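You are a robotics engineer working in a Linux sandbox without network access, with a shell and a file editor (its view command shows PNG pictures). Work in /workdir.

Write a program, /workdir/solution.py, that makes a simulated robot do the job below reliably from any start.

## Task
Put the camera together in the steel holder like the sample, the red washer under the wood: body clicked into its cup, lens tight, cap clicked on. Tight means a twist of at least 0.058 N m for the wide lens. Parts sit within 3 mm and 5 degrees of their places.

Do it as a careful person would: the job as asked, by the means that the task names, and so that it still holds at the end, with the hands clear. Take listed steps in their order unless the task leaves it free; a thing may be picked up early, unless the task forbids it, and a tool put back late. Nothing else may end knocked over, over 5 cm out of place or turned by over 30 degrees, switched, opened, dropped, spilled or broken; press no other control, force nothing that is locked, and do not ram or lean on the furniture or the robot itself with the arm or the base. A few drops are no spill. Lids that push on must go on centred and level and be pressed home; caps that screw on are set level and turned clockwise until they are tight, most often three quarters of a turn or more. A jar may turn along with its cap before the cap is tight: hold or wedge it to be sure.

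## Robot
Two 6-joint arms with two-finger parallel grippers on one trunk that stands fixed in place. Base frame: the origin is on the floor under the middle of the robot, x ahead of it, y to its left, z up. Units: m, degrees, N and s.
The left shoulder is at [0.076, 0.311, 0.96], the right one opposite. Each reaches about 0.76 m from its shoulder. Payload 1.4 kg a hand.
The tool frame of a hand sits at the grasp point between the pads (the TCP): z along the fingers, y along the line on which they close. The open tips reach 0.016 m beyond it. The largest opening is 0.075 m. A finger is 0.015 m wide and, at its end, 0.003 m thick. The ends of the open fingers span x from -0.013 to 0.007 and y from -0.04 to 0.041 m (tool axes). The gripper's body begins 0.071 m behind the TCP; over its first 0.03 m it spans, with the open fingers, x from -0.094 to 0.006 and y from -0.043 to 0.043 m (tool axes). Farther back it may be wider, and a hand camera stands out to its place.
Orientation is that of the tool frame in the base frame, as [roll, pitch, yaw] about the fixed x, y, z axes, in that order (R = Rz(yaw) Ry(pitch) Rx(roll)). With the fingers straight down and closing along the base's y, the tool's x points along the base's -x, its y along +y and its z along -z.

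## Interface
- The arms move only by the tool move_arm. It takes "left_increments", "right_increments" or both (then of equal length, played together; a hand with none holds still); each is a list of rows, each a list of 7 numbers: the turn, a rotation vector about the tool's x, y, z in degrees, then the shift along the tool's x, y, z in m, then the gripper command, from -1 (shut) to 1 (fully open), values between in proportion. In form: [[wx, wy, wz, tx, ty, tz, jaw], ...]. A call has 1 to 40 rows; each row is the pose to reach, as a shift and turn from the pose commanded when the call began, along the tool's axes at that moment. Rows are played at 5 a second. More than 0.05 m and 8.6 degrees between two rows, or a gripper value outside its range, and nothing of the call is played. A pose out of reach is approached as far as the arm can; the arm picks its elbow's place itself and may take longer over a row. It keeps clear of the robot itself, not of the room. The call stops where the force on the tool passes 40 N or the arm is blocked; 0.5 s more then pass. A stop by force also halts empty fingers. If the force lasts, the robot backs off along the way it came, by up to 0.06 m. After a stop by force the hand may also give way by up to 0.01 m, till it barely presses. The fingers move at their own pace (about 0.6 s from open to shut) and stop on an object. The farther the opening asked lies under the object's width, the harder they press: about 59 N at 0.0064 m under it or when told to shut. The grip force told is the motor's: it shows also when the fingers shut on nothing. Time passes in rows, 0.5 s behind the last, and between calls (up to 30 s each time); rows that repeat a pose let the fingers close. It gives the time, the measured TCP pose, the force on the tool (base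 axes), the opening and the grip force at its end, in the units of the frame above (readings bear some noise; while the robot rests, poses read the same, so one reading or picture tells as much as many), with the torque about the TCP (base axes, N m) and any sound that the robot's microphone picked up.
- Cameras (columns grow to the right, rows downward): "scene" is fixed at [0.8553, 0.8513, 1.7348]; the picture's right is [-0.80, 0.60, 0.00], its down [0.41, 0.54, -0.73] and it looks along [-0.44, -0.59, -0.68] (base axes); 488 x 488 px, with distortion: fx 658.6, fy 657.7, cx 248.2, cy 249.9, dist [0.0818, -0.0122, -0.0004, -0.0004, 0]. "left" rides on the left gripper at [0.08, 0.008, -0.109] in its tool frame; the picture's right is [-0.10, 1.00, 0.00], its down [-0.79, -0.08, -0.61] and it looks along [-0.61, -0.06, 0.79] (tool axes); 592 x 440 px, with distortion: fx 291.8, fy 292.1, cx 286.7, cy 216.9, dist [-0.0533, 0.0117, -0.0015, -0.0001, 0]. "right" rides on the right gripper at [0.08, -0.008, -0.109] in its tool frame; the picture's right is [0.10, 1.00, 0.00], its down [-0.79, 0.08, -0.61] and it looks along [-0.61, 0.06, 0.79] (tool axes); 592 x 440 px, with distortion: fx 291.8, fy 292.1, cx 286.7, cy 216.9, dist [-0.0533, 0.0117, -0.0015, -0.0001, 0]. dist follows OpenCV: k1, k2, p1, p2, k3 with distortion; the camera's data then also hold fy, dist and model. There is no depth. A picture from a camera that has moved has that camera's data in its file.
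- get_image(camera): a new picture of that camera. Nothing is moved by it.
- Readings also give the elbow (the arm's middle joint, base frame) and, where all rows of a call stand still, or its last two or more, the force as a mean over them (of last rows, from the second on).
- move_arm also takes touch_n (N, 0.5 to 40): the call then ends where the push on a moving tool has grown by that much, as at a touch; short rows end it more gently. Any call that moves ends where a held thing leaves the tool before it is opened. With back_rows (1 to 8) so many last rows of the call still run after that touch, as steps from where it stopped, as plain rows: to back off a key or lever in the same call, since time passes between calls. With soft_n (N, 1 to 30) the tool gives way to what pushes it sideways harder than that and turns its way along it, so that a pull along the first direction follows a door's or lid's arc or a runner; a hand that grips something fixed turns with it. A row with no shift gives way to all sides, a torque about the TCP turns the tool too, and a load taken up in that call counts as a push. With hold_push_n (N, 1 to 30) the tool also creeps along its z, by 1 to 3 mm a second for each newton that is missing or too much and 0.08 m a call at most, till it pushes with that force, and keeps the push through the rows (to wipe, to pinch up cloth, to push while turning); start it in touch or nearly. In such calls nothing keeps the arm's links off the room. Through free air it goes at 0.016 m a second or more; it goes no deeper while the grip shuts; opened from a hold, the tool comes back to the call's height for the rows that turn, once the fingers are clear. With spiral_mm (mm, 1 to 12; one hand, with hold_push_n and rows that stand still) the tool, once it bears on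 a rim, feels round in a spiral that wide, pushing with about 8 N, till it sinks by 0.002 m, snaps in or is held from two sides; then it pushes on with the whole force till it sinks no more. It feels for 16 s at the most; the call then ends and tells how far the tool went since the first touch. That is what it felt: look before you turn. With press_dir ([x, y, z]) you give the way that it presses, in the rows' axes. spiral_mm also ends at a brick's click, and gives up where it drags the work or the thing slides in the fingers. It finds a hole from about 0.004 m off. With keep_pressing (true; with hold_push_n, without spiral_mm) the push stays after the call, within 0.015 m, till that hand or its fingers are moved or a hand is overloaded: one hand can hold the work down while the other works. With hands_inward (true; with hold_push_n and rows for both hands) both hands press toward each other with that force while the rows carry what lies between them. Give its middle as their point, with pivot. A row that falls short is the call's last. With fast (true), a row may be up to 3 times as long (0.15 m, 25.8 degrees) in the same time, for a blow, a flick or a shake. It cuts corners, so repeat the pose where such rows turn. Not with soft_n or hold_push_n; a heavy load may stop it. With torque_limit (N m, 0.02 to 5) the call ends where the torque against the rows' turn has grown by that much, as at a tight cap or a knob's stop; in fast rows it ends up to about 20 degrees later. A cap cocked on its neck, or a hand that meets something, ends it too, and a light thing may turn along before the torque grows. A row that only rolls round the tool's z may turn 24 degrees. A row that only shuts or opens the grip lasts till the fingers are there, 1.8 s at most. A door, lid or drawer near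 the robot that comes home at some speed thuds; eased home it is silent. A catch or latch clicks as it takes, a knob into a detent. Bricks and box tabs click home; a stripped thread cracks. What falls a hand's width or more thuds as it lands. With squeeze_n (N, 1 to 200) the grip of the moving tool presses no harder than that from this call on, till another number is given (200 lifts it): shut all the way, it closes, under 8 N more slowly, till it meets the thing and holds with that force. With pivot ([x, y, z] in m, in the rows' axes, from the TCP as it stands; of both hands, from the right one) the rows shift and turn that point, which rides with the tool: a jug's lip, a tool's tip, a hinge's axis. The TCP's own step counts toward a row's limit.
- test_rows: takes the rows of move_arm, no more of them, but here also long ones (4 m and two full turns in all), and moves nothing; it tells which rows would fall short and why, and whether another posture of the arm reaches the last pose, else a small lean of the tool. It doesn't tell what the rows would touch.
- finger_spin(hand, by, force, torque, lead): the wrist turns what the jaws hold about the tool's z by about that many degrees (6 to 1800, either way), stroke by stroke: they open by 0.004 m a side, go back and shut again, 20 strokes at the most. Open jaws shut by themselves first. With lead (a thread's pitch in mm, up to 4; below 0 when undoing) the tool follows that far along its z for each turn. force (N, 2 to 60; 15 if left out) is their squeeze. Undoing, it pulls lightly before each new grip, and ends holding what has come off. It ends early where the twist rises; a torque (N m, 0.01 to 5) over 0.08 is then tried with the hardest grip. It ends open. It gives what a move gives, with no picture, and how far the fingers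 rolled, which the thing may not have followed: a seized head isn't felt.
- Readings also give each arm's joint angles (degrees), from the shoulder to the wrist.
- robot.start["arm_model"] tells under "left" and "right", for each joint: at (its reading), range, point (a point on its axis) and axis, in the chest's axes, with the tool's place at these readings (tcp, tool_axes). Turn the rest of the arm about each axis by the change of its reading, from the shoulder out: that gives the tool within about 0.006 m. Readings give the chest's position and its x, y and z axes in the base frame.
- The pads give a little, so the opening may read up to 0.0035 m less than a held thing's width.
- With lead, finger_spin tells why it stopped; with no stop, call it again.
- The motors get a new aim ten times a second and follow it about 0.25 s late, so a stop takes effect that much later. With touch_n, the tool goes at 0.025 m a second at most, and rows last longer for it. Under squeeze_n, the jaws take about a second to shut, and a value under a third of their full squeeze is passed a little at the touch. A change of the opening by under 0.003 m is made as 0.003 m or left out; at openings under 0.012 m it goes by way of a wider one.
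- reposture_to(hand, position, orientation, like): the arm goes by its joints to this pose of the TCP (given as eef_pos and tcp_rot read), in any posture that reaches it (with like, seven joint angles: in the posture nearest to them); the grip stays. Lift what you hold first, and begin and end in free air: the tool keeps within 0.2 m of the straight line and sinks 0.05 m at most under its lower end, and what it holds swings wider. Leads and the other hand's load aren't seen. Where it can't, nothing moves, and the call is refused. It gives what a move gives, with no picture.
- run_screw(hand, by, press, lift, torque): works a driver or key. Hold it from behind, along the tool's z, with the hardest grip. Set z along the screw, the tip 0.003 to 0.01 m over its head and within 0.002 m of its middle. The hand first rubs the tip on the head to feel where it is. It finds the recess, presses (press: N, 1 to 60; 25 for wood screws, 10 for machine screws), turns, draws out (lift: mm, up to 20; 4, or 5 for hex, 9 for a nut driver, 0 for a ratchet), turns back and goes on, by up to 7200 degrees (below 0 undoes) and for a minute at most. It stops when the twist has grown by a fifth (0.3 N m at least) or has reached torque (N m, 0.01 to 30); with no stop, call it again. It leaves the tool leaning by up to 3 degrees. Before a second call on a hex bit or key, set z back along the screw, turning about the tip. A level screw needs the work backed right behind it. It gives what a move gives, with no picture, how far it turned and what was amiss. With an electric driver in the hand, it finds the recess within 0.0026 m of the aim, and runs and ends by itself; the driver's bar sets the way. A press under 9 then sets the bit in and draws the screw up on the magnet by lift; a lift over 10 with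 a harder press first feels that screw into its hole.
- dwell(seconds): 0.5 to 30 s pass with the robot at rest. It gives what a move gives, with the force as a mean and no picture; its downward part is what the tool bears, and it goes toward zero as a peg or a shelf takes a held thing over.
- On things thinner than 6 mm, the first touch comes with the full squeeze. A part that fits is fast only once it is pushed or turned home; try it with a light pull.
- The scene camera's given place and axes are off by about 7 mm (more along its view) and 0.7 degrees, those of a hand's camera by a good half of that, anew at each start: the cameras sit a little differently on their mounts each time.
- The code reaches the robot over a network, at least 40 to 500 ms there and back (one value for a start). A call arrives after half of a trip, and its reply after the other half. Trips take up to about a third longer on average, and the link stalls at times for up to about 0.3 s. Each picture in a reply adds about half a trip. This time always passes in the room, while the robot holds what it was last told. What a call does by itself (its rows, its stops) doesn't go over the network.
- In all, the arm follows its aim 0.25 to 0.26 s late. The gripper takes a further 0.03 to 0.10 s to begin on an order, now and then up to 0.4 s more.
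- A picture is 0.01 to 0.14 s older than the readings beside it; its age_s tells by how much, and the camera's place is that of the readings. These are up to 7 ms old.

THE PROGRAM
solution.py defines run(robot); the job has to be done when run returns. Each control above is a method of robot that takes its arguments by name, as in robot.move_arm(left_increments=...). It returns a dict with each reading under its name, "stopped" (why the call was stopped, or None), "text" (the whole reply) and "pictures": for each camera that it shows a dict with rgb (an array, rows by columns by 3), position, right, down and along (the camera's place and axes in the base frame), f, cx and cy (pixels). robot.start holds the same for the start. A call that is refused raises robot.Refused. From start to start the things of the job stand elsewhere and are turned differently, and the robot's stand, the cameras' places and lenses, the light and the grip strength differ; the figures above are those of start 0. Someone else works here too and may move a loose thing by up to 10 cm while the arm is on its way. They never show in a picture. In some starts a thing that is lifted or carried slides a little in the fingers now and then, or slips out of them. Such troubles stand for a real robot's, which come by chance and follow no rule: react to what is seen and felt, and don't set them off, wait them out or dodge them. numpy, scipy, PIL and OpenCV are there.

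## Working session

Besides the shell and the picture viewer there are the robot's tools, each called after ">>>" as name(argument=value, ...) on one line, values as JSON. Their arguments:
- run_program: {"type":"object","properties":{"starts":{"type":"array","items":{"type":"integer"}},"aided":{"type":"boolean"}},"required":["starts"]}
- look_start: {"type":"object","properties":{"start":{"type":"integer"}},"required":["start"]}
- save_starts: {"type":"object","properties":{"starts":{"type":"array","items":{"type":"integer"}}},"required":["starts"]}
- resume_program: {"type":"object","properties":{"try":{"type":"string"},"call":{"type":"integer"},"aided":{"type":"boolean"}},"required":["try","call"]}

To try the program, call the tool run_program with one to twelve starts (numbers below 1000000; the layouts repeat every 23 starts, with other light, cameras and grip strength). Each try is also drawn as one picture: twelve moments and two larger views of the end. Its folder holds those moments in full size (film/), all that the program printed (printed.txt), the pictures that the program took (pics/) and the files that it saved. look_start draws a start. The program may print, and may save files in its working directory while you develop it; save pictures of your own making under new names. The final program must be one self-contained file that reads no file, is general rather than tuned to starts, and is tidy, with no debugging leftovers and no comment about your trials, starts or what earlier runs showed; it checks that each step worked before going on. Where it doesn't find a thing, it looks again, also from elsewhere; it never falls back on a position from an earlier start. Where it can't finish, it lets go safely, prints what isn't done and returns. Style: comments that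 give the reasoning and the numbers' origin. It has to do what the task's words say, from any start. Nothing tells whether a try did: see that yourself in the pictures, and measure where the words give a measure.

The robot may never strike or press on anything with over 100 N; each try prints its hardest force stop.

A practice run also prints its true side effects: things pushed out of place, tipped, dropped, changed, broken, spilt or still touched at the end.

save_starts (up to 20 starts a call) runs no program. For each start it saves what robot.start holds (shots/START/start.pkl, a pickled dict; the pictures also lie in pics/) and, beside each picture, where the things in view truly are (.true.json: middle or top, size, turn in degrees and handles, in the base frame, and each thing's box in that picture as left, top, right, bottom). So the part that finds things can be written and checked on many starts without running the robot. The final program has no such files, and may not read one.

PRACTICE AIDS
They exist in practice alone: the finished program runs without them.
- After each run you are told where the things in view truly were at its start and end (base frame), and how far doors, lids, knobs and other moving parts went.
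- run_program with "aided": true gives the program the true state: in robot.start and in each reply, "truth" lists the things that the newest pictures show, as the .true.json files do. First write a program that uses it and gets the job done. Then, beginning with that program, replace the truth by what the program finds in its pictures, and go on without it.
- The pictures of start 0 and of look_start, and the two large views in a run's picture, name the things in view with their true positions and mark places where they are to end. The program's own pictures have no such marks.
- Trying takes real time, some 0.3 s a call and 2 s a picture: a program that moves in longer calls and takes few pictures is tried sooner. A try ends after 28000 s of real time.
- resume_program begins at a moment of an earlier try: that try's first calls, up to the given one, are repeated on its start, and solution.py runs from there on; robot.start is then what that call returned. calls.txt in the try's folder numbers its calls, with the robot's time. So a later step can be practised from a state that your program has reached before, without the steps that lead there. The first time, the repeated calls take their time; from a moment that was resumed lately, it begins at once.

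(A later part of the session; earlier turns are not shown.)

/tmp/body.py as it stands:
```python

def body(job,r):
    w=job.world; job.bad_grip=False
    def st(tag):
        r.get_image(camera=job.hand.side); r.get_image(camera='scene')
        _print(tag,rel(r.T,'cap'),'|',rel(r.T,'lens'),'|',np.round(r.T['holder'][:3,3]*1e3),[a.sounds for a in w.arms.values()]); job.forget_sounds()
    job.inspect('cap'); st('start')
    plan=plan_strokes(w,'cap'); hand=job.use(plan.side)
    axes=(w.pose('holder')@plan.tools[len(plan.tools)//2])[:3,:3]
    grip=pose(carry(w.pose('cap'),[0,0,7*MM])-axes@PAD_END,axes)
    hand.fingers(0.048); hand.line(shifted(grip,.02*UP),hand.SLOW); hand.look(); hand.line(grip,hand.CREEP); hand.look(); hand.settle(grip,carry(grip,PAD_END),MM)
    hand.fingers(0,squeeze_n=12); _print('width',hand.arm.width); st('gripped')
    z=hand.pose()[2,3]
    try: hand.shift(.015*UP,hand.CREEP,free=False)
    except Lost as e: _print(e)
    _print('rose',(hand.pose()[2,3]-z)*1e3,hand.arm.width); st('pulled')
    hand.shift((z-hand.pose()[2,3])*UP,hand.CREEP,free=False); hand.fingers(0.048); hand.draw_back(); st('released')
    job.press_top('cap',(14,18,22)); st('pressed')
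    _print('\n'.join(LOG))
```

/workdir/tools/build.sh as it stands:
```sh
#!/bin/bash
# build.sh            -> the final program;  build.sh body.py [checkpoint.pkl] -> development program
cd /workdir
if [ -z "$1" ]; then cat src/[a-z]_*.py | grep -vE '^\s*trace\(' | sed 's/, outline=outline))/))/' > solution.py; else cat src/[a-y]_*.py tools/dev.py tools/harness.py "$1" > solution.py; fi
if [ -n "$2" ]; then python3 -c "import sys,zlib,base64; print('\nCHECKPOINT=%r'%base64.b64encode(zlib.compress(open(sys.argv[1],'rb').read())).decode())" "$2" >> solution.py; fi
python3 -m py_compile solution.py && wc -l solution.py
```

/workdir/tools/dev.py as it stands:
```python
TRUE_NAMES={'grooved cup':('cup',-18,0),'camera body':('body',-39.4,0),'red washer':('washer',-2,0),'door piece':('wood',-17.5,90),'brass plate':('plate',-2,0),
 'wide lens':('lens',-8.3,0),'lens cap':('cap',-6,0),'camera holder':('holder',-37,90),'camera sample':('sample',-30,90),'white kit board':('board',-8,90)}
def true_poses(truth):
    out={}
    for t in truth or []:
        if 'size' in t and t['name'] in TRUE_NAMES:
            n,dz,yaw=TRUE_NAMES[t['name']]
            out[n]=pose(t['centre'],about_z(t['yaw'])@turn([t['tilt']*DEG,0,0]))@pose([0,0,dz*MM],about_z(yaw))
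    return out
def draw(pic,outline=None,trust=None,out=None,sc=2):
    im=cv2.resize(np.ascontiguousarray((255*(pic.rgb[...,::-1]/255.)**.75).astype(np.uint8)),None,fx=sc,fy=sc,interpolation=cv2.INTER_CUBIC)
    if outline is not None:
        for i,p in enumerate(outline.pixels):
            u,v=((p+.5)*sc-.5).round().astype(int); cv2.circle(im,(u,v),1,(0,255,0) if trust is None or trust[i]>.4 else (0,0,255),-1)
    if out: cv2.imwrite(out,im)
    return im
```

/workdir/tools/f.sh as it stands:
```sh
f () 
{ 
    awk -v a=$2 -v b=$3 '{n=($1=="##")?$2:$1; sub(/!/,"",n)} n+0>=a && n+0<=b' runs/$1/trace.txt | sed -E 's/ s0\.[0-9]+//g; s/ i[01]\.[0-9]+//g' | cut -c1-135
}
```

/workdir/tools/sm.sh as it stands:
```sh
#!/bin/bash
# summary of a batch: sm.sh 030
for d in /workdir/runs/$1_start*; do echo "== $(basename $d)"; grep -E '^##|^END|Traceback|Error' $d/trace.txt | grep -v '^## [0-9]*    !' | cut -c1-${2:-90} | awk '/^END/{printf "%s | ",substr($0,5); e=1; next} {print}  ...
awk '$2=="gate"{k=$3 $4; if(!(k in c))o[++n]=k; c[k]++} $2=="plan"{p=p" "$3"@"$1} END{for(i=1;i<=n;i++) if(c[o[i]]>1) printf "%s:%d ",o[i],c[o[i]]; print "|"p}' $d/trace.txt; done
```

>>> run_program(starts=[108,92,93,96,97,98,99,101,102,110,111,113], aided=true)

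```text
start 108: the program ran to its end; ended at 1214 s after 436 calls; force stops 0; side effects: none; picture: runs/040_start108/film.png
truly, at the start (base frame, m): grooved cup middle [0.477, 0.022, 0.776], turned 28.0 degrees; red washer middle [0.44, 0.115, 0.767], turned -90.0 degrees; door piece middle [0.401, -0.284, 0.775], turned 104.0 degrees; brass plate middle [0.535, 0.12, 0.767], turned -90.0 degrees; camera body middle [0.48, -0.065, 0.772], turned -45.0 degrees; wide lens middle [0.4, -0.153, 0.766], turned 37.0 degrees; lens cap middle [0.384, 0.068, 0.764], turned -8.0 degrees; white kit board middle [0.495, -0.09, 0.766], turned -90.0 degrees; camera holder middle [0.555, -0.09, 0.795], turned -90.0 degrees; camera sample middle [0.543, -0.28, 0.788], turned -90.0 degrees; left mouse button middle [0.637, 0.319, 0.763], turned to -0.0 degrees (shut 0.0, open 2.0)
truly, at the end (base frame, m): grooved cup middle [0.555, -0.091, 0.788], turned -21.0 degrees; door piece middle [0.555, -0.09, 0.833], turned -91.0 degrees; brass plate middle [0.556, -0.09, 0.852], turned -122.0 degrees; wide lens middle [0.555, -0.091, 0.862], turned 30.0 degrees; lens cap middle [0.556, -0.09, 0.87], turned -55.0 degrees; camera sample middle [0.543, -0.28, 0.788], turned -90.0 degrees
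truly, parts that move: left mouse button turns from 0 (shut) to 2 (open) degrees: -0 at the start, -0 to -0 on the way, -0 at the end; left control key slides from 0 (shut) to 2 (open) mm: -0 at the start, -0 to -0 on the way, -0 at the end; right mouse button turns from 0 (shut) to 2 (open) degrees: -0 at the start, -0 to -0 on the way, -0 at the end; down arrow key slides from 0 (shut) to 2 (open) mm: -0 at the start, -0 to -0 on the way, -0 at the end; right control key slides from 0 (shut) to 2 (open) mm: -0 at the start, -0 to -0 on the way, -0 at the end; right alt key slides from 0 (shut) to 2 (open) mm: -0 at the start, -0 to -0 on the way, -0 at the end; scroll wheel turns from 0 (shut) to 360 (open) degrees: -0 at the start, -0 to -0 on the way, -0 at the end; camera antenna turns from 0 (shut) to 90 (open) degrees: 1.3 at the start, 1.3 to 1.3 on the way, 1.3 at the end
done 7 calls 436 lost 1

start 92: the program ran to its end; ended at 1477 s after 478 calls; force stops 0; side effects: none; picture: runs/040_start92/film.png
truly, at the start (base frame, m): grooved cup middle [0.42, 0.341, 0.766], turned -3.0 degrees; red washer middle [0.44, 0.215, 0.767], turned -90.0 degrees; door piece middle [0.41, -0.232, 0.775], turned -95.0 degrees; brass plate middle [0.535, 0.22, 0.767], turned -90.0 degrees; camera body middle [0.395, 0.112, 0.772], turned -109.0 degrees; wide lens middle [0.481, 0.032, 0.766], turned -109.0 degrees; lens cap middle [0.364, -0.115, 0.762], turned 76.0 degrees
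truly, at the end (base frame, m): grooved cup middle [0.555, 0.009, 0.788], turned -49.0 degrees; door piece middle [0.555, 0.009, 0.833], turned -91.0 degrees; brass plate middle [0.555, 0.009, 0.852], turned -54.0 degrees; wide lens middle [0.555, 0.009, 0.862], turned 164.0 degrees; lens cap middle [0.556, 0.009, 0.87], turned 16.0 degrees; left mouse button middle [0.637, 0.419, 0.763], turned to -0.0 degrees (shut 0.0, open 2.0); scroll wheel middle [0.644, 0.431, 0.764], turned to -0.0 degrees (shut 0.0, open 360.0); camera sample middle [0.543, -0.18, 0.788], turned -90.0 degrees
truly, parts that move: left mouse button turns from 0 (shut) to 2 (open) degrees: -0 at the start, -0 to -0 on the way, -0 at the end; scroll wheel turns from 0 (shut) to 360 (open) degrees: -0 at the start, -0 to -0 on the way, -0 at the end; right mouse button turns from 0 (shut) to 2 (open) degrees: -0 at the start, -0 to -0 on the way, -0 at the end; camera antenna turns from 0 (shut) to 90 (open) degrees: 1.3 at the start, 1.3 to 1.3 on the way, 1.3 at the end; left arrow key slides from 0 (shut) to 2 (open) mm: -0 at the start, -0 to -0 on the way, -0 at the end; focus ring turns from 0 (shut) to 120 (open) degrees: 60 at the start, 60 to 60 on the way, 60 at the end; power bank button slides from 0 (shut) to 2 (open) mm: -0 at the start, -0 to -0 on the way, -0 at the end; menu key slides from 0 (shut) to 2 (open) mm: -0 at the start, -0 to -0 on the way, -0 at the end
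done 7 calls 478 lost 1

start 93: the program ran to its end; ended at 1524 s after 462 calls; force stops 0; side effects: none; picture: runs/040_start93/film.png
truly, at the start (base frame, m): grooved cup middle [0.431, 0.081, 0.776], turned 41.0 degrees; red washer middle [0.49, 0.165, 0.767], turned -90.0 degrees; door piece middle [0.43, -0.274, 0.775], turned -112.0 degrees; brass plate middle [0.585, 0.17, 0.767], turned -90.0 degrees; camera body middle [0.43, 0.141, 0.772], turned -60.0 degrees; wide lens middle [0.545, 0.085, 0.766], turned 13.0 degrees; lens cap middle [0.416, -0.021, 0.763], turned 6.0 degrees; white kit board middle [0.545, -0.04, 0.766], turned -90.0 degrees; camera sample middle [0.593, -0.23, 0.788], turned -90.0 degrees; camera holder middle [0.605, -0.04, 0.795], turned -90.0 degrees
truly, at the end (base frame, m): door piece middle [0.605, -0.039, 0.833], turned 89.0 degrees; brass plate middle [0.605, -0.039, 0.852], turned -62.0 degrees; wide lens middle [0.605, -0.04, 0.862], turned -20.0 degrees; lens cap middle [0.605, -0.04, 0.868], turned 80.0 degrees; camera sample middle [0.593, -0.23, 0.788], turned -90.0 degrees
truly, parts that move: left mouse button turns from 0 (shut) to 2 (open) degrees: -0 at the start, -0 to -0 on the way, -0 at the end; right mouse button turns from 0 (shut) to 2 (open) degrees: -0 at the start, -0 to -0 on the way, -0 at the end; down arrow key slides from 0 (shut) to 2 (open) mm: -0 at the start, -0 to -0 on the way, -0 at the end; right control key slides from 0 (shut) to 2 (open) mm: -0 at the start, -0 to -0 on the way, -0 at the end; left arrow key slides from 0 (shut) to 2 (open) mm: -0 at the start, -0 to -0 on the way, -0 at the end; right alt key slides from 0 (shut) to 2 (open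) mm: -0 at the start, -0 to -0 on the way, -0 at the end; scroll wheel turns from 0 (shut) to 360 (open) degrees: -0 at the start, -0 to -0 on the way, -0 at the end; camera antenna turns from 0 (shut) to 90 (open) degrees: 1.3 at the start, 1.3 to 1.3 on the way, 1.3 at the end
done 7 calls 462 lost 0

start 96: the program ran to its end; ended at 1287 s after 466 calls; force stops 0; side effects: none; picture: runs/040_start96/film.png
truly, at the start (base frame, m): grooved cup middle [0.546, 0.191, 0.776], turned 11.0 degrees; red washer middle [0.54, 0.115, 0.767], turned -90.0 degrees; door piece middle [0.498, -0.329, 0.775], turned -133.0 degrees; brass plate middle [0.635, 0.12, 0.767], turned -90.0 degrees; camera body middle [0.594, 0.191, 0.772], turned -49.0 degrees; wide lens middle [0.482, -0.026, 0.766], turned -16.0 degrees; lens cap middle [0.485, 0.04, 0.764], turned 83.0 degrees; white kit board middle [0.595, -0.09, 0.766], turned -90.0 degrees; camera holder middle [0.655, -0.09, 0.795], turned -90.0 degrees; camera sample middle [0.643, -0.28, 0.788], turned -90.0 degrees
truly, at the end (base frame, m): grooved cup middle [0.655, -0.09, 0.788], turned -23.0 degrees; door piece middle [0.655, -0.091, 0.833], turned 89.0 degrees; brass plate middle [0.655, -0.091, 0.852], turned -113.0 degrees; wide lens middle [0.655, -0.09, 0.862], turned -127.0 degrees; lens cap middle [0.655, -0.09, 0.868], turned 67.0 degrees
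truly, parts that move: left mouse button turns from 0 (shut) to 2 (open) degrees: -0 at the start, -0 to -0 on the way, -0 at the end; right mouse button turns from 0 (shut) to 2 (open) degrees: -0 at the start, -0 to -0 on the way, -0 at the end; left arrow key slides from 0 (shut) to 2 (open) mm: -0 at the start, -0 to -0 on the way, -0 at the end; right control key slides from 0 (shut) to 2 (open) mm: -0 at the start, -0 to -0 on the way, -0 at the end; right alt key slides from 0 (shut) to 2 (open) mm: -0 at the start, -0 to -0 on the way, -0 at the end; right arrow key slides from 0 (shut) to 2 (open) mm: -0 at the start, -0 to -0 on the way, -0 at the end; scroll wheel turns from 0 (shut) to 360 (open) degrees: -0 at the start, -0 to -0 on the way, -0 at the end; down arrow key slides from 0 (shut) to 2 (open) mm: -0 at the start, -0 to -0 on the way, -0 at the end
done 7 calls 466 lost 0

start 97: the program ran to its end; ended at 1374 s after 466 calls; force stops 0; side effects: none; picture: runs/040_start97/film.png
truly, at the start (base frame, m): grooved cup middle [0.498, 0.087, 0.776], turned -115.0 degrees; red washer middle [0.54, 0.265, 0.767], turned -90.0 degrees; door piece middle [0.533, -0.09, 0.775], turned -90.0 degrees; brass plate middle [0.635, 0.27, 0.767], turned -90.0 degrees; camera body middle [0.468, 0.151, 0.769], turned -77.0 degrees; wide lens middle [0.501, 0.024, 0.766], turned 32.0 degrees; lens cap middle [0.471, -0.08, 0.764], turned -140.0 degrees
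truly, at the end (base frame, m): grooved cup middle [0.655, 0.06, 0.788], turned -137.0 degrees; door piece middle [0.655, 0.059, 0.833], turned -91.0 degrees; brass plate middle [0.656, 0.06, 0.852], turned -78.0 degrees; wide lens middle [0.655, 0.06, 0.862], turned -53.0 degrees; lens cap middle [0.655, 0.06, 0.87], turned -68.0 degrees
truly, parts that move: camera antenna turns from 0 (shut) to 90 (open) degrees: 1.3 at the start, 1.3 to 1.3 on the way, 1.3 at the end; left mouse button turns from 0 (shut) to 2 (open) degrees: -0 at the start, -0 to -0 on the way, -0 at the end; right mouse button turns from 0 (shut) to 2 (open) degrees: -0 at the start, -0 to -0 on the way, -0 at the end; focus ring turns from 0 (shut) to 120 (open) degrees: 60 at the start, 60 to 60 on the way, 60 at the end; power bank button slides from 0 (shut) to 2 (open) mm: -0 at the start, -0 to -0 on the way, -0 at the end; space key slides from 0 (shut) to 2 (open) mm: -0 at the start, -0 to -0 on the way, -0 at the end; right shift key slides from 0 (shut) to 2 (open) mm: -0 at the start, -0 to -0 on the way, -0 at the end; enter key slides from 0 (shut) to 2 (open) mm: -0 at the start, -0 to -0 on the way, -0 at the end
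done 7 calls 466 lost 0

start 98: the program ran to its end; ended at 1327 s after 478 calls; force stops 0; side effects: none; picture: runs/040_start98/film.png
truly, at the start (base frame, m): grooved cup middle [0.443, -0.005, 0.765], turned 99.0 degrees; red washer middle [0.54, 0.265, 0.767], turned -90.0 degrees; door piece middle [0.497, -0.148, 0.775], turned 77.0 degrees; brass plate middle [0.635, 0.27, 0.767], turned -90.0 degrees; camera body middle [0.537, 0.017, 0.772], turned 156.0 degrees; wide lens middle [0.528, 0.342, 0.766], turned 124.0 degrees; lens cap middle [0.472, 0.179, 0.764], turned 49.0 degrees; camera sample middle [0.643, -0.13, 0.788], turned -90.0 degrees; white kit board middle [0.595, 0.06, 0.766], turned -90.0 degrees; camera holder middle [0.655, 0.06, 0.795], turned -90.0 degrees
truly, at the end (base frame, m): door piece middle [0.655, 0.059, 0.833], turned 88.0 degrees; brass plate middle [0.656, 0.059, 0.852], turned 171.0 degrees; wide lens middle [0.655, 0.059, 0.862], turned 3.0 degrees; lens cap middle [0.655, 0.059, 0.868], turned -43.0 degrees
truly, parts that move: left mouse button turns from 0 (shut) to 2 (open) degrees: -0 at the start, -0 to -0 on the way, -0 at the end; right mouse button turns from 0 (shut) to 2 (open) degrees: -0 at the start, -0 to -0 on the way, -0 at the end; camera antenna turns from 0 (shut) to 90 (open) degrees: 1.3 at the start, 1.3 to 1.3 on the way, 1.3 at the end; left arrow key slides from 0 (shut) to 2 (open) mm: -0 at the start, -0 to -0 on the way, -0 at the end; right control key slides from 0 (shut) to 2 (open) mm: -0 at the start, -0 to -0 on the way, -0 at the end; power bank button slides from 0 (shut) to 2 (open) mm: -0 at the start, -0 to -0 on the way, -0 at the end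; focus ring turns from 0 (shut) to 120 (open) degrees: 60 at the start, 60 to 60 on the way, 60 at the end; right shift key slides from 0 (shut) to 2 (open) mm: -0 at the start, -0 to -0 on the way, -0 at the end
done 7 calls 478 lost 0

start 99: the program ran to its end; ended at 1134 s after 415 calls; force stops 0; side effects: none; picture: runs/040_start99/film.png
truly, at the start (base frame, m): grooved cup middle [0.413, 0.171, 0.776], turned -163.0 degrees; red washer middle [0.44, 0.115, 0.767], turned -90.0 degrees; door piece middle [0.36, 0.066, 0.774], turned -82.0 degrees; brass plate middle [0.535, 0.12, 0.767], turned -90.0 degrees; camera body middle [0.494, 0.048, 0.772], turned -70.0 degrees; wide lens middle [0.426, -0.335, 0.766], turned 141.0 degrees; lens cap middle [0.363, -0.028, 0.762], turned 11.0 degrees; white kit board middle [0.495, -0.09, 0.766], turned -90.0 degrees; camera holder middle [0.555, -0.09, 0.795], turned -90.0 degrees; camera sample middle [0.543, -0.28, 0.788], turned -90.0 degrees
truly, at the end (base frame, m): grooved cup middle [0.555, -0.091, 0.788], turned 136.0 degrees; door piece middle [0.555, -0.09, 0.833], turned -91.0 degrees; brass plate middle [0.555, -0.091, 0.852], turned -142.0 degrees; wide lens middle [0.555, -0.091, 0.862], turned -169.0 degrees; lens cap middle [0.555, -0.091, 0.868], turned -50.0 degrees; camera sample middle [0.543, -0.28, 0.788], turned -90.0 degrees
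truly, parts that move: left mouse button turns from 0 (shut) to 2 (open) degrees: -0 at the start, -0 to -0 on the way, -0 at the end; scroll wheel turns from 0 (shut) to 360 (open) degrees: -0 at the start, -0 to -0 on the way, -0 at the end; right mouse button turns from 0 (shut) to 2 (open) degrees: -0 at the start, -0 to -0 on the way, -0 at the end; camera antenna turns from 0 (shut) to 90 (open) degrees: 1.3 at the start, 1.3 to 1.3 on the way, 1.3 at the end; left arrow key slides from 0 (shut) to 2 (open) mm: -0 at the start, -0 to -0 on the way, -0 at the end; down arrow key slides from 0 (shut) to 2 (open) mm: -0 at the start, -0 to -0 on the way, -0 at the end; focus ring turns from 0 (shut) to 120 (open) degrees: 60 at the start, 60 to 60 on the way, 60 at the end; space key slides from 0 (shut) to 2 (open) mm: -0 at the start, -0 to -0 on the way, -0 at the end
done 7 calls 415 lost 1

start 101: the program ran to its end; ended at 1463 s after 499 calls; force stops 0; side effects: none; picture: runs/040_start101/film.png
truly, at the start (base frame, m): grooved cup middle [0.693, 0.3, 0.776], turned 75.0 degrees; red washer middle [0.54, 0.315, 0.767], turned -90.0 degrees; door piece middle [0.495, -0.08, 0.775], turned -139.0 degrees; brass plate middle [0.635, 0.32, 0.767], turned -90.0 degrees; camera body middle [0.487, 0.159, 0.772], turned 128.0 degrees; wide lens middle [0.46, 0.37, 0.763], turned 11.0 degrees; lens cap middle [0.497, 0.083, 0.764], turned 7.0 degrees; white kit board middle [0.595, 0.11, 0.766], turned -90.0 degrees; camera sample middle [0.643, -0.08, 0.788], turned -90.0 degrees
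truly, at the end (base frame, m): door piece middle [0.655, 0.109, 0.833], turned -91.0 degrees; brass plate middle [0.655, 0.109, 0.852], turned -128.0 degrees; wide lens middle [0.655, 0.11, 0.862], turned -158.0 degrees; lens cap middle [0.655, 0.11, 0.87], turned -53.0 degrees
truly, parts that move: left mouse button turns from 0 (shut) to 2 (open) degrees: -0 at the start, -0 to -0 on the way, -0 at the end; scroll wheel turns from 0 (shut) to 360 (open) degrees: -0 at the start, -0 to -0 on the way, -0 at the end; right mouse button turns from 0 (shut) to 2 (open) degrees: -0 at the start, -0 to -0 on the way, -0 at the end; left arrow key slides from 0 (shut) to 2 (open) mm: -0 at the start, -0 to -0 on the way, -0 at the end; right control key slides from 0 (shut) to 2 (open) mm: -0 at the start, -0 to -0 on the way, -0 at the end; camera antenna turns from 0 (shut) to 90 (open) degrees: 1.3 at the start, 1.3 to 1.3 on the way, 1.3 at the end; focus ring turns from 0 (shut) to 120 (open) degrees: 60 at the start, 60 to 60 on the way, 60 at the end; power bank button slides from 0 (shut) to 2 (open) mm: -0 at the start, -0 to -0 on the way, -0 at the end
done 7 calls 499 lost 0

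start 102: the program ran to its end; ended at 1200 s after 436 calls; force stops 0; side effects: none; picture: runs/040_start102/film.png
truly, at the start (base frame, m): grooved cup middle [0.539, 0.229, 0.776], turned 51.0 degrees; red washer middle [0.49, 0.165, 0.767], turned -90.0 degrees; door piece middle [0.451, -0.248, 0.775], turned 49.0 degrees; brass plate middle [0.585, 0.17, 0.767], turned -90.0 degrees; camera body middle [0.435, 0.098, 0.772], turned 110.0 degrees; wide lens middle [0.53, -0.037, 0.766], turned -109.0 degrees; lens cap middle [0.411, -0.087, 0.761], turned -133.0 degrees; white kit board middle [0.545, -0.04, 0.766], turned -90.0 degrees; camera sample middle [0.593, -0.23, 0.788], turned -90.0 degrees; camera holder middle [0.605, -0.04, 0.795], turned -90.0 degrees
truly, at the end (base frame, m): door piece middle [0.605, -0.039, 0.833], turned -91.0 degrees; brass plate middle [0.605, -0.039, 0.852], turned -62.0 degrees; wide lens middle [0.605, -0.039, 0.862], turned -133.0 degrees; lens cap middle [0.605, -0.039, 0.868], turned -39.0 degrees; camera sample middle [0.593, -0.23, 0.788], turned -90.0 degrees
truly, parts that move: left mouse button turns from 0 (shut) to 2 (open) degrees: -0 at the start, -0 to -0 on the way, -0 at the end; right mouse button turns from 0 (shut) to 2 (open) degrees: -0 at the start, -0 to -0 on the way, -0 at the end; left arrow key slides from 0 (shut) to 2 (open) mm: -0 at the start, -0 to -0 on the way, -0 at the end; right control key slides from 0 (shut) to 2 (open) mm: -0 at the start, -0 to -0 on the way, -0 at the end; right alt key slides from 0 (shut) to 2 (open) mm: -0 at the start, -0 to -0 on the way, -0 at the end; right arrow key slides from 0 (shut) to 2 (open) mm: -0 at the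 start, -0 to -0 on the way, -0 at the end; scroll wheel turns from 0 (shut) to 360 (open) degrees: -0 at the start, -0 to -0 on the way, -0 at the end; camera antenna turns from 0 (shut) to 90 (open) degrees: 1.3 at the start, 1.3 to 1.3 on the way, 1.3 at the end
done 7 calls 436 lost 0

start 110: the program ran to its end; ended at 1846 s after 603 calls; force stops 0; side effects: none; picture: runs/040_start110/film.png
truly, at the start (base frame, m): grooved cup middle [0.383, -0.019, 0.776], turned 91.0 degrees; red washer middle [0.44, 0.215, 0.767], turned -90.0 degrees; door piece middle [0.433, -0.14, 0.775], turned -90.0 degrees; brass plate middle [0.535, 0.22, 0.767], turned -90.0 degrees; camera body middle [0.53, 0.153, 0.772], turned 98.0 degrees; wide lens middle [0.467, 0.034, 0.766], turned -7.0 degrees; lens cap middle [0.516, 0.302, 0.764], turned 158.0 degrees; white kit board middle [0.495, 0.01, 0.766], turned -90.0 degrees; camera sample middle [0.543, -0.18, 0.788], turned -90.0 degrees; camera holder middle [0.555, 0.01, 0.795], turned -90.0 degrees
truly, at the end (base frame, m): grooved cup middle [0.555, 0.009, 0.788], turned 109.0 degrees; door piece middle [0.555, 0.009, 0.833], turned -91.0 degrees; brass plate middle [0.556, 0.009, 0.852], turned -97.0 degrees; wide lens middle [0.555, 0.009, 0.862], turned -39.0 degrees; lens cap middle [0.556, 0.009, 0.87], turned -165.0 degrees; camera sample middle [0.543, -0.18, 0.788], turned -90.0 degrees
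truly, parts that move: left mouse button turns from 0 (shut) to 2 (open) degrees: -0 at the start, -0 to -0 on the way, -0 at the end; right mouse button turns from 0 (shut) to 2 (open) degrees: -0 at the start, -0 to -0 on the way, -0 at the end; camera antenna turns from 0 (shut) to 90 (open) degrees: 1.3 at the start, 1.3 to 1.3 on the way, 1.3 at the end; left arrow key slides from 0 (shut) to 2 (open) mm: -0 at the start, -0 to -0 on the way, -0 at the end; right control key slides from 0 (shut) to 2 (open) mm: -0 at the start, -0 to -0 on the way, -0 at the end; scroll wheel turns from 0 (shut) to 360 (open) degrees: -0 at the start, -0 to -0 on the way, -0 at the end; focus ring turns from 0 (shut) to 120 (open) degrees: 60 at the start, 60 to 60 on the way, 60 at the end; power bank button slides from 0 (shut) to 2 (open) mm: -0 at the start, -0 to -0 on the way, -0 at the end
done 7 calls 603 lost 2

start 111: the program ran to its end; ended at 1254 s after 474 calls; force stops 0; side effects: none; picture: runs/040_start111/film.png
truly, at the start (base frame, m): grooved cup middle [0.447, 0.148, 0.776], turned -70.0 degrees; red washer middle [0.49, 0.265, 0.767], turned -90.0 degrees; door piece middle [0.483, -0.09, 0.775], turned -90.0 degrees; brass plate middle [0.585, 0.27, 0.767], turned -90.0 degrees; camera body middle [0.494, -0.004, 0.772], turned -85.0 degrees; wide lens middle [0.409, 0.246, 0.763], turned 55.0 degrees; lens cap middle [0.465, -0.187, 0.764], turned -124.0 degrees; white kit board middle [0.545, 0.06, 0.766], turned -90.0 degrees; camera holder middle [0.605, 0.06, 0.795], turned -90.0 degrees; camera sample middle [0.593, -0.13, 0.788], turned -90.0 degrees
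truly, at the end (base frame, m): door piece middle [0.605, 0.059, 0.833], turned 88.0 degrees; brass plate middle [0.605, 0.059, 0.852], turned -53.0 degrees; wide lens middle [0.605, 0.059, 0.862], turned -83.0 degrees; lens cap middle [0.605, 0.059, 0.868], turned -139.0 degrees
truly, parts that move: left mouse button turns from 0 (shut) to 2 (open) degrees: -0 at the start, -0 to -0 on the way, -0 at the end; right mouse button turns from 0 (shut) to 2 (open) degrees: -0 at the start, -0 to -0 on the way, -0 at the end; camera antenna turns from 0 (shut) to 90 (open) degrees: 1.3 at the start, 1.3 to 1.3 on the way, 1.3 at the end; focus ring turns from 0 (shut) to 120 (open) degrees: 60 at the start, 60 to 60 on the way, 60 at the end; power bank button slides from 0 (shut) to 2 (open) mm: -0 at the start, -0 to -0 on the way, -0 at the end; right arrow key slides from 0 (shut) to 2 (open) mm: -0 at the start, -0 to -0 on the way, -0 at the end; right alt key slides from 0 (shut) to 2 (open) mm: -0 at the start, -0 to -0 on the way, -0 at the end; left arrow key slides from 0 (shut) to 2 (open) mm: -0 at the start, -0 to -0 on the way, -0 at the end
done 7 calls 474 lost 1

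start 113: the program ran to its end; ended at 1511 s after 502 calls; force stops 0; side effects: none; picture: runs/040_start113/film.png
truly, at the start (base frame, m): grooved cup middle [0.435, 0.032, 0.776], turned 174.0 degrees; red washer middle [0.49, 0.165, 0.767], turned -90.0 degrees; door piece middle [0.503, 0.041, 0.775], turned -75.0 degrees; brass plate middle [0.585, 0.17, 0.767], turned -90.0 degrees; camera body middle [0.618, 0.071, 0.772], turned 179.0 degrees; wide lens middle [0.446, -0.063, 0.766], turned 127.0 degrees; lens cap middle [0.413, 0.129, 0.762], turned -10.0 degrees; white kit board middle [0.545, -0.04, 0.766], turned -90.0 degrees; camera holder middle [0.605, -0.04, 0.795], turned -90.0 degrees; camera sample middle [0.593, -0.23, 0.788], turned -90.0 degrees
truly, at the end (base frame, m): grooved cup middle [0.605, -0.04, 0.788], turned -176.0 degrees; door piece middle [0.605, -0.039, 0.833], turned 88.0 degrees; brass plate middle [0.605, -0.04, 0.852], turned -53.0 degrees; wide lens middle [0.605, -0.04, 0.862], turned 129.0 degrees; lens cap middle [0.605, -0.04, 0.87], turned -72.0 degrees; camera sample middle [0.593, -0.23, 0.788], turned -90.0 degrees
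truly, parts that move: left mouse button turns from 0 (shut) to 2 (open) degrees: -0 at the start, -0 to -0 on the way, -0 at the end; right mouse button turns from 0 (shut) to 2 (open) degrees: -0 at the start, -0 to -0 on the way, -0 at the end; right control key slides from 0 (shut) to 2 (open) mm: -0 at the start, -0 to -0 on the way, -0 at the end; left arrow key slides from 0 (shut) to 2 (open) mm: -0 at the start, -0 to -0 on the way, -0 at the end; right alt key slides from 0 (shut) to 2 (open) mm: -0 at the start, -0 to -0 on the way, -0 at the end; scroll wheel turns from 0 (shut) to 360 (open) degrees: -0 at the start, -0 to -0 on the way, -0 at the end; camera antenna turns from 0 (shut) to 90 (open) degrees: 1.3 at the start, 1.3 to 1.3 on the way, 1.3 at the end; focus ring turns from 0 (shut) to 120 (open) degrees: 60 at the start, 60 to 60 on the way, 60 at the end
done 7 calls 502 lost 0
```

```bash
cd /workdir; tools/sm.sh 040 | uniq -f2 -c | cut -c5-260; grep -h "travel" runs/040_*/trace.txt | awk '{print}' | sort -t'k' -k2 -n | tail -12
```

```text
  1 == 040_start101
  1 cup 0.0 0.0 12.0 t0 y51 | body 0.0 0.0 25.6 t0 y86 | washer -1.0 -1.0 53.0 t0 y-159 | wood 0.0 -1.0 57.5 t0 y-1 | plate 0.0 -1.0 92.0 t0 y-128 | lens 0.0 0.0 95.7 t0 y-158 | cap 0.0 0.0 106.0 t0 y-53 | 
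  1 washer87.5:2 wood87.5:2 lens104:2 | cup@13 body@81 washer@131 wood@173 wood@193 plate@234 lens@264 cap@456
  1 == 040_start102
  1 cup 0.0 1.0 12.0 t0 y73 | body 0.0 1.0 25.6 t0 y86 | washer 0.0 0.0 53.0 t0 y-114 | wood 0.0 1.0 57.5 t0 y-1 | plate 0.0 1.0 92.0 t0 y-62 | lens 0.0 1.0 95.7 t0 y-133 | cap 0.0 1.0 104.0 t0 y-39 | 
  1 cup53:2 lens104:2 | cup@13 body@82 washer@136 wood@176 wood@195 plate@235 lens@262 cap@385
  1 == 040_start108
  1 ## 242 plate: stopped in row 13 (right hand): the held thing left the tool; the commanded 
  1 cup 0.0 -1.0 12.0 t0 y-21 | body 0.0 -1.0 25.6 t0 y86 | washer 0.0 0.0 53.0 t0 y-107 | wood 0.0 0.0 57.5 t0 y-1 | plate 1.0 0.0 92.0 t0 y-122 | lens 0.0 -1.0 95.7 t0 y30 | cap 1.0 0.0 106.0 t0 y-55 | 
  1 lens104:2 | cup@13 body@88 washer@149 wood@184 plate@232 plate@252 lens@280 cap@397
  1 == 040_start110
  1 ## 234 washer: the washer has slid in the fingers
  1 ## 396 lens: the lens has slid in the fingers
  1 cup 0.0 -1.0 12.0 t0 y109 | body 0.0 -1.0 25.6 t0 y87 | washer 0.0 -1.0 53.0 t0 y11 | wood 0.0 -1.0 57.5 t0 y-1 | plate 1.0 -1.0 92.0 t0 y-97 | lens 0.0 -1.0 95.7 t0 y-39 | cap 1.0 -1.0 106.0 t0 y-165 | 
  1 cup53:2 body29.7:2 washer104:2 washer87.5:6 wood87.5:2 lens104:2 | cup@15 body@100 body@121 washer@170 washer@239 wood@279 plate@343 lens@375 lens@399 cap@552
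  1 == 040_start111
  1 ## 17 cup: the cup lies otherwise than was thought
  1 cup 0.0 -1.0 12.0 t0 y-110 | body 0.0 -1.0 25.6 t0 y86 | washer 0.0 -1.0 53.0 t0 y-56 | wood 0.0 -1.0 57.5 t0 y178 | plate 0.0 -1.0 92.0 t0 y-53 | lens 0.0 -1.0 95.7 t0 y-83 | cap 0.0 -1.0 104.0 t0 y-139 | 
  1 cup24.3:2 wood87.5:2 plate104:2 | cup@13 cup@20 body@96 body@115 washer@159 wood@203 wood@222 plate@273 lens@307 cap@424
  1 == 040_start113
  1 cup 0.0 0.0 12.0 t0 y-176 | body 0.0 0.0 25.6 t0 y86 | washer 0.0 1.0 53.0 t0 y-100 | wood 0.0 1.0 57.5 t0 y178 | plate 0.0 0.0 92.0 t0 y-53 | lens 0.0 0.0 95.7 t0 y129 | cap 0.0 0.0 106.0 t0 y-72 | 
  1 | cup@13 body@60 body@83 washer@144 wood@184 wood@205 plate@248 lens@276 cap@461
  1 == 040_start92
  1 ## 50 cup: the cup has slid in the fingers
  1 cup 0.0 -1.0 12.0 t0 y-49 | body 0.0 -1.0 25.6 t0 y86 | washer 1.0 -1.0 53.0 t0 y-167 | wood 0.0 -1.0 57.5 t0 y-1 | plate 0.0 -1.0 92.0 t0 y-54 | lens 0.0 -1.0 95.7 t0 y164 | cap 1.0 -1.0 106.0 t0 y16 | 
  1 wood87.5:2 wood74:2 | cup@12 cup@33 cup@54 body@109 washer@188 wood@228 plate@282 lens@313 cap@432
  1 == 040_start93
  1 cup 0.0 0.0 12.0 t0 y-46 | body 0.0 0.0 25.6 t0 y86 | washer 0.0 0.0 53.0 t0 y-91 | wood 0.0 1.0 57.5 t0 y179 | plate 0.0 1.0 92.0 t0 y-62 | lens 0.0 0.0 95.7 t0 y-20 | cap 0.0 0.0 104.0 t0 y80 | 
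  1 body29.7:4 | cup@15 body@94 washer@160 wood@199 wood@218 plate@251 lens@287 cap@412
  1 == 040_start96
  1 cup 0.0 0.0 12.0 t0 y-23 | body 0.0 0.0 25.6 t0 y86 | washer 0.0 0.0 53.0 t0 y-116 | wood 0.0 -1.0 57.5 t0 y179 | plate 0.0 -1.0 92.0 t0 y-113 | lens 0.0 0.0 95.7 t0 y-127 | cap 0.0 0.0 104.0 t0 y67 | 
  1 lens104:2 | cup@13 body@59 body@79 washer@125 wood@164 wood@182 plate@225 plate@244 lens@280 cap@418
  1 == 040_start97
  1 cup 0.0 0.0 12.0 t0 y-137 | body 0.0 0.0 25.6 t0 y86 | washer 0.0 -1.0 53.0 t0 y-54 | wood 0.0 -1.0 57.5 t0 y-1 | plate 1.0 0.0 92.0 t0 y-78 | lens 0.0 0.0 95.7 t0 y-53 | cap 0.0 0.0 106.0 t0 y-68 | 
  1 body53:2 body47.5:2 washer104:2 | cup@13 body@63 body@81 washer@138 wood@179 wood@201 plate@252 lens@289 cap@416
  1 == 040_start98
  1 cup 0.0 -1.0 12.0 t0 y-121 | body 0.0 -1.0 25.6 t0 y86 | washer 0.0 -1.0 53.0 t0 y-55 | wood 0.0 -1.0 57.5 t0 y178 | plate 1.0 -1.0 92.0 t0 y171 | lens 0.0 -1.0 95.7 t0 y3 | cap 0.0 -1.0 104.0 t0 y-43 | 
  1 body29.7:2 washer104:2 washer87.5:2 wood74:2 | cup@13 cup@33 body@100 washer@153 wood@201 wood@221 plate@277 lens@308 cap@432
  1 == 040_start99
  1 ## 103 body: the body has slid in the fingers
  1 cup 0.0 -1.0 12.0 t0 y136 | body 0.0 -1.0 25.6 t0 y87 | washer -1.0 -1.0 53.0 t0 y-130 | wood 0.0 0.0 57.5 t0 y-1 | plate 0.0 -1.0 92.0 t0 y-142 | lens 0.0 -1.0 95.7 t0 y-169 | cap 0.0 -1.0 104.0 t0 y-50 | 
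  1 | cup@13 body@88 body@105 washer@145 wood@186 plate@223 lens@252 cap@375
225 travel out1 back1 lift21 lack2.4 ends 17.7 20.0 min 12.6
273 travel out8 back1 lift12 lack0.0 ends 10.1 20.0 min 10.1
277 travel out8 back1 lift4 lack-2.3 ends 18.6 20.0 min 17.3
```

```bash
cd /workdir; cp -r src keep/src_040; tools/build.sh; cp solution.py keep/sol_040.py; grep -h "heard" runs/03[4-9]_*/trace.txt runs/04*/trace.txt | sed 's/.*heard/heard/' | sort | uniq -c; grep -E "^##.*(slipped out|left the tool)" runs/02[6-9]_*/trace.txt runs/03*/trace.txt runs/04*/trace.txt | cut -c1-110; cat tools/tl.py
```

```text
2158 solution.py
     69 heard: snap
runs/026_start13/trace.txt:## 457    !457 stopped in row 30 (left hand): the held thing left the tool; the com
runs/026_start13/trace.txt:## 458 lens: stopped in row 30 (left hand): the held thing left the tool; the comma
runs/026_start13/trace.txt:## 498    !498 stopped in row 19 (left hand): the held thing left the tool; the com
runs/026_start13/trace.txt:## 499 lens: stopped in row 19 (left hand): the held thing left the tool; the comma
runs/026_start2/trace.txt:## 116    !116 stopped in row 2 (right hand): the held thing left the tool; the comm
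runs/030_start8/trace.txt:## 94 body: stopped in row 16 (left hand): the held thing left the tool; the command
runs/031_start21/trace.txt:## 368 wood: stopped in row 8 (right hand): the held thing left the tool; the comma
runs/032_start22/trace.txt:## 342 plate: stopped in row 13 (left hand): the held thing left the tool; the comm
runs/032_start5/trace.txt:## 98 body: stopped in row 5 (left hand): the held thing left the tool; the commande
runs/034_start12/trace.txt:## 89 body: stopped in row 10 (left hand): the held thing left the tool; the comman
runs/034_start6/trace.txt:## 586 body: stopped in row 6 (left hand): the held thing left the tool; the command
runs/038_start74/trace.txt:## 91 body: stopped in row 9 (left hand): the held thing left the tool; the command
runs/038_start76/trace.txt:## 207 wood: stopped in row 11 (right hand): the held thing left the tool; the comm
runs/038_start76/trace.txt:## 263 plate: the plate has slipped out
runs/038_start76/trace.txt:## 279 plate: stopped in row 2 (right hand): the held thing left the tool; the comm
runs/038_start83/trace.txt:## 295 plate: stopped in row 12 (left hand): the held thing left the tool; the comm
runs/038_start83/trace.txt:## 312 plate: stopped in row 9 (left hand): the held thing left the tool; the comma
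runs/039_start83/trace.txt:## 203 wood: stopped in row 10 (right hand): the held thing left the tool; the comm
runs/039_start86/trace.txt:## 25 cup: stopped in row 15 (left hand): the held thing left the tool; the command
runs/039_start86/trace.txt:## 269 plate: stopped in row 14 (left hand): the held thing left the tool; the comm
runs/040_start108/trace.txt:## 242 plate: stopped in row 13 (right hand): the held thing left the tool; the co
# tl.py RUN part... : true pose (holder frame) whenever it changes
exec(open('/workdir/tools/snap.py').read())
L=pickle.load(open('/workdir/runs/%s/log.pkl'%sys.argv[1],'rb')); T={}; last={}
a,b=int(sys.argv[2]),int(sys.argv[3])
for i,(n,k,o,c) in enumerate(L):
    t=true_poses(o.get('truth')); T.update(t)
    for p in sys.argv[4:]:
        if p in t and 'holder' in T and a<=i+1<=b:
            r=inverse(T['holder'])@T[p] if p!='holder' else T[p]
            if p not in last or np.linalg.norm(r[:3,3]-last[p][:3,3])>1.6e-3 or angle_between(r[:3,2],last[p][:3,2])>1.5:
                print(i+1,k.get('camera'),rel(T,p) if p!='holder' else ('holder',T[p][:3,3],heading(T[p][:3,0]))); last[p]=r
```

```bash
cd /workdir; . tools/f.sh; f 040_start110 168 280; f 040_start93 120 160
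```

```text
170 inspect body fast T: 1.0 0.0 25.6 t0 y90 E: -0.0 -0.2 24.9 t0 y90
170 plan washer left final c1.5 w38 take(h-83 l50) put(h-38 l50)
173 take washer 1.64 T: -115.0 205.0 7.0 t0 y-90 E: -114.5 205.1 7.1 t1 y-0
175 take washer 1.55 T: -115.0 205.0 7.0 t0 y-90 E: -114.5 205.0 7.1 t0 y-0
177 take washer 1.45 T: -115.0 205.0 7.0 t0 y-90 E: -114.7 204.8 7.1 t0 y-0
182 held washer [w1.52] [w1.43] T: -112.9 205.0 33.0 t2 y-90 E: -113.2 204.6 33.0 t1 y-81
183 watch -41.5 52.1
186 held washer [w2.50] [w2.36] [w2.36] T: -1.9 -1.0 114.0 t2 y-47 E: -2.7 -0.5 114.0 t1 y-38
190 held washer [w2.48] [w2.32] [w2.36] T: 1.0 -1.0 107.0 t1 y-47 E: 0.7 -0.5 107.6 t1 y-38
193 held washer [w2.40] [w2.26] [w2.25] T: -0.9 0.0 97.0 t2 y-47 E: -1.6 1.0 97.8 t2 y-38
193 gate washer 104 97.8 T: -0.9 0.0 97.0 t2 y-47 E: -1.6 1.0 97.8 t2 y-38
197 held washer [w2.38] [w2.19] [w2.20] T: 3.0 0.0 91.0 t1 y-46 E: 2.3 0.1 91.8 t1 y-37
201 held washer [w2.34] [w2.14] [w2.17] T: 3.0 -1.0 92.0 t1 y-46 E: 1.9 -1.0 92.4 t1 y-37
204 held washer [w2.29] [w2.12] [w2.18] T: 2.0 -1.0 87.0 t1 y-46 E: 1.5 -0.8 87.1 t1 y-37
204 gate washer 87.5 87.1 T: 2.0 -1.0 87.0 t1 y-46 E: 1.5 -0.8 87.1 t1 y-37
208 held washer [w2.36] [w2.17] [w2.24] T: 3.1 -3.0 87.0 t2 y-46 E: 2.5 -2.3 87.6 t2 y-37
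208 gate washer 87.5 87.6 T: 3.1 -3.0 87.0 t2 y-46 E: 2.5 -2.3 87.6 t2 y-37
211 held washer [w2.36] [w2.15] [w2.20] T: 3.1 -3.0 89.0 t2 y-46 E: 2.7 -2.4 89.4 t2 y-37
214 held washer [w2.37] [w2.16] [w2.21] T: 1.0 -2.0 90.0 t1 y-47 E: 0.7 -1.2 90.3 t2 y-37
217 held washer [w2.44] [w2.22] [w2.23] T: 2.1 -2.0 86.0 t2 y-47 E: 1.0 -1.5 87.1 t2 y-37
217 gate washer 87.5 87.1 T: 2.1 -2.0 86.0 t2 y-47 E: 1.0 -1.5 87.1 t2 y-37
221 held washer [w2.44] [w2.24] [w2.23] T: 3.1 -3.0 87.0 t2 y-47 E: 1.9 -2.8 87.5 t2 y-37
221 gate washer 87.5 87.5 T: 3.1 -3.0 87.0 t2 y-47 E: 1.9 -2.8 87.5 t2 y-37
224 held washer [w2.37] [w2.18] [w2.22] T: 3.1 -4.0 90.0 t2 y-47 E: 2.5 -3.4 90.5 t2 y-37
227 held washer [w2.39] [w2.19] [w2.23] T: 4.0 -2.0 90.0 t1 y-47 E: 3.0 -1.8 90.7 t1 y-37
230 held washer [w2.40] [w2.20] [w2.23] T: 4.0 -3.0 88.0 t1 y-47 E: 3.7 -2.5 89.0 t1 y-37
230 gate washer 87.5 89.0 T: 4.0 -3.0 88.0 t1 y-47 E: 3.7 -2.5 89.0 t1 y-37
234 held washer [w2.33] [w2.15] [w2.15] T: 6.1 -4.0 89.0 t2 y-47 E: 4.8 -4.0 89.4 t2 y-37
## 234 washer: the washer has slid in the fingers
239 inspect washer [w1.59] [-0.1 -0.2 29.2 25.3 -4.8 -0. ] T: 1.7 -0.4 82.2 t26 y-50 E: 0.6 -0.7 82.4 t26 y1
239 plan washer right final c1.5 w38 take(h16 l36) put(h67 l60)
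244 take washer 1.35 T: 1.7 -0.4 82.2 t26 y-50 E: 0.8 -0.1 82.2 t27 y1
246 take washer 1.43 T: 1.7 -0.4 82.2 t26 y-50 E: 1.1 -0.0 82.1 t27 y1
248 take washer 1.35 T: 1.7 -0.4 82.2 t26 y-50 E: 1.3 0.1 82.1 t26 y0
252 held washer [w1.39] [w1.31] T: 0.7 -0.4 104.2 t27 y-50 E: 1.2 -0.6 104.0 t26 y9
253 watch 68.9 -20.4
256 held washer [w2.60] [w2.50] [w2.52] T: 2.0 -2.0 119.0 t0 y13 E: 1.4 -1.9 119.0 t1 y67
259 held washer [w2.72] [w2.46] [w2.53] T: 1.0 0.1 108.0 t2 y13 E: 0.2 -0.2 108.1 t0 y67
262 held washer [w2.65] [w2.49] [w2.47] T: -0.0 0.1 99.0 t2 y14 E: -1.1 -0.2 100.0 t1 y67
262 gate washer 104 100.0 T: -0.0 0.1 99.0 t2 y14 E: -1.1 -0.2 100.0 t1 y67
265 held washer [w2.56] [w2.36] [w2.35] T: 1.0 1.0 92.0 t1 y14 E: 0.3 0.3 92.4 t0 y67
271 held washer [w2.57] [w2.38] [w2.39] T: 2.0 0.0 91.0 t1 y14 E: 1.1 -0.7 92.1 t0 y67
274 held washer [w2.61] [w2.41] [w2.40] T: -0.0 -0.9 84.0 t2 y14 E: -0.4 -1.0 84.3 t1 y67
274 gate washer 87.5 84.3 T: -0.0 -0.9 84.0 t2 y14 E: -0.4 -1.0 84.3 t1 y67
279 inspect washer [w1.57] [-0.2 -0.3 -0.7  0.   0.  -0. ] T: 1.0 -1.0 53.0 t0 y14 E: 0.6 -1.0 53.4 t0 y-1
279 plan wood right final c2.4 w50 take(h90 l50) put(h90 l50)
122 held body [w2.94] [w2.71] [w2.74] T: -0.7 -2.0 51.6 t1 y89 E: 0.6 -1.3 52.0 t1 y90
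125 held body [w2.89] [w2.71] [w2.71] T: -1.7 -1.0 43.6 t1 y89 E: -1.3 0.1 44.3 t1 y90
125 gate body 47.5 44.3 T: -1.7 -1.0 43.6 t1 y89 E: -1.3 0.1 44.3 t1 y90
128 held body [w2.84] [w2.66] [w2.66] T: 1.0 -1.0 33.6 t0 y89 E: 0.1 -0.8 33.9 t0 y90
131 held body [w2.86] [w2.67] [w2.67] T: 1.0 -1.0 33.6 t0 y89 E: 0.2 -0.8 33.6 t0 y90
134 held body [w2.76] [w2.57] [w2.58] T: -1.0 0.0 27.6 t0 y89 E: -1.4 0.3 28.2 t1 y90
134 gate body 29.7 28.2 T: -1.0 0.0 27.6 t0 y89 E: -1.4 0.3 28.2 t1 y90
138 held body [w2.76] [w2.54] [w2.59] T: 0.0 -1.0 27.6 t0 y89 E: -0.8 -0.6 28.0 t0 y90
138 gate body 29.7 28.0 T: 0.0 -1.0 27.6 t0 y89 E: -0.8 -0.6 28.0 t0 y90
141 held body [w2.79] [w2.57] [w2.63] T: 0.0 -1.0 28.6 t0 y89 E: -0.9 -0.5 28.8 t1 y90
146 held body [w2.85] [w2.65] [w2.67] T: -0.7 -1.0 31.6 t1 y89 E: 0.3 -0.8 31.6 t1 y90
149 held body [w2.76] [w2.56] [w2.57] T: -0.7 -1.0 27.6 t1 y89 E: -0.7 0.0 28.1 t1 y90
149 gate body 29.7 28.1 T: -0.7 -1.0 27.6 t1 y89 E: -0.7 0.0 28.1 t1 y90
153 held body [w2.73] [w2.46] [w2.52] T: -0.7 -1.0 26.6 t1 y89 E: -0.1 -0.6 27.0 t1 y90
153 gate body 29.7 27.0 T: -0.7 -1.0 26.6 t1 y89 E: -0.1 -0.6 27.0 t1 y90
   !157 heard: snap
157 press 18
160 inspect body fast T: 1.0 -1.0 25.6 t0 y90 E: -0.2 -0.4 24.6 t0 y90
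160 plan washer right final c1.5 w38 take(h30 l50) put(h30 l50)
```

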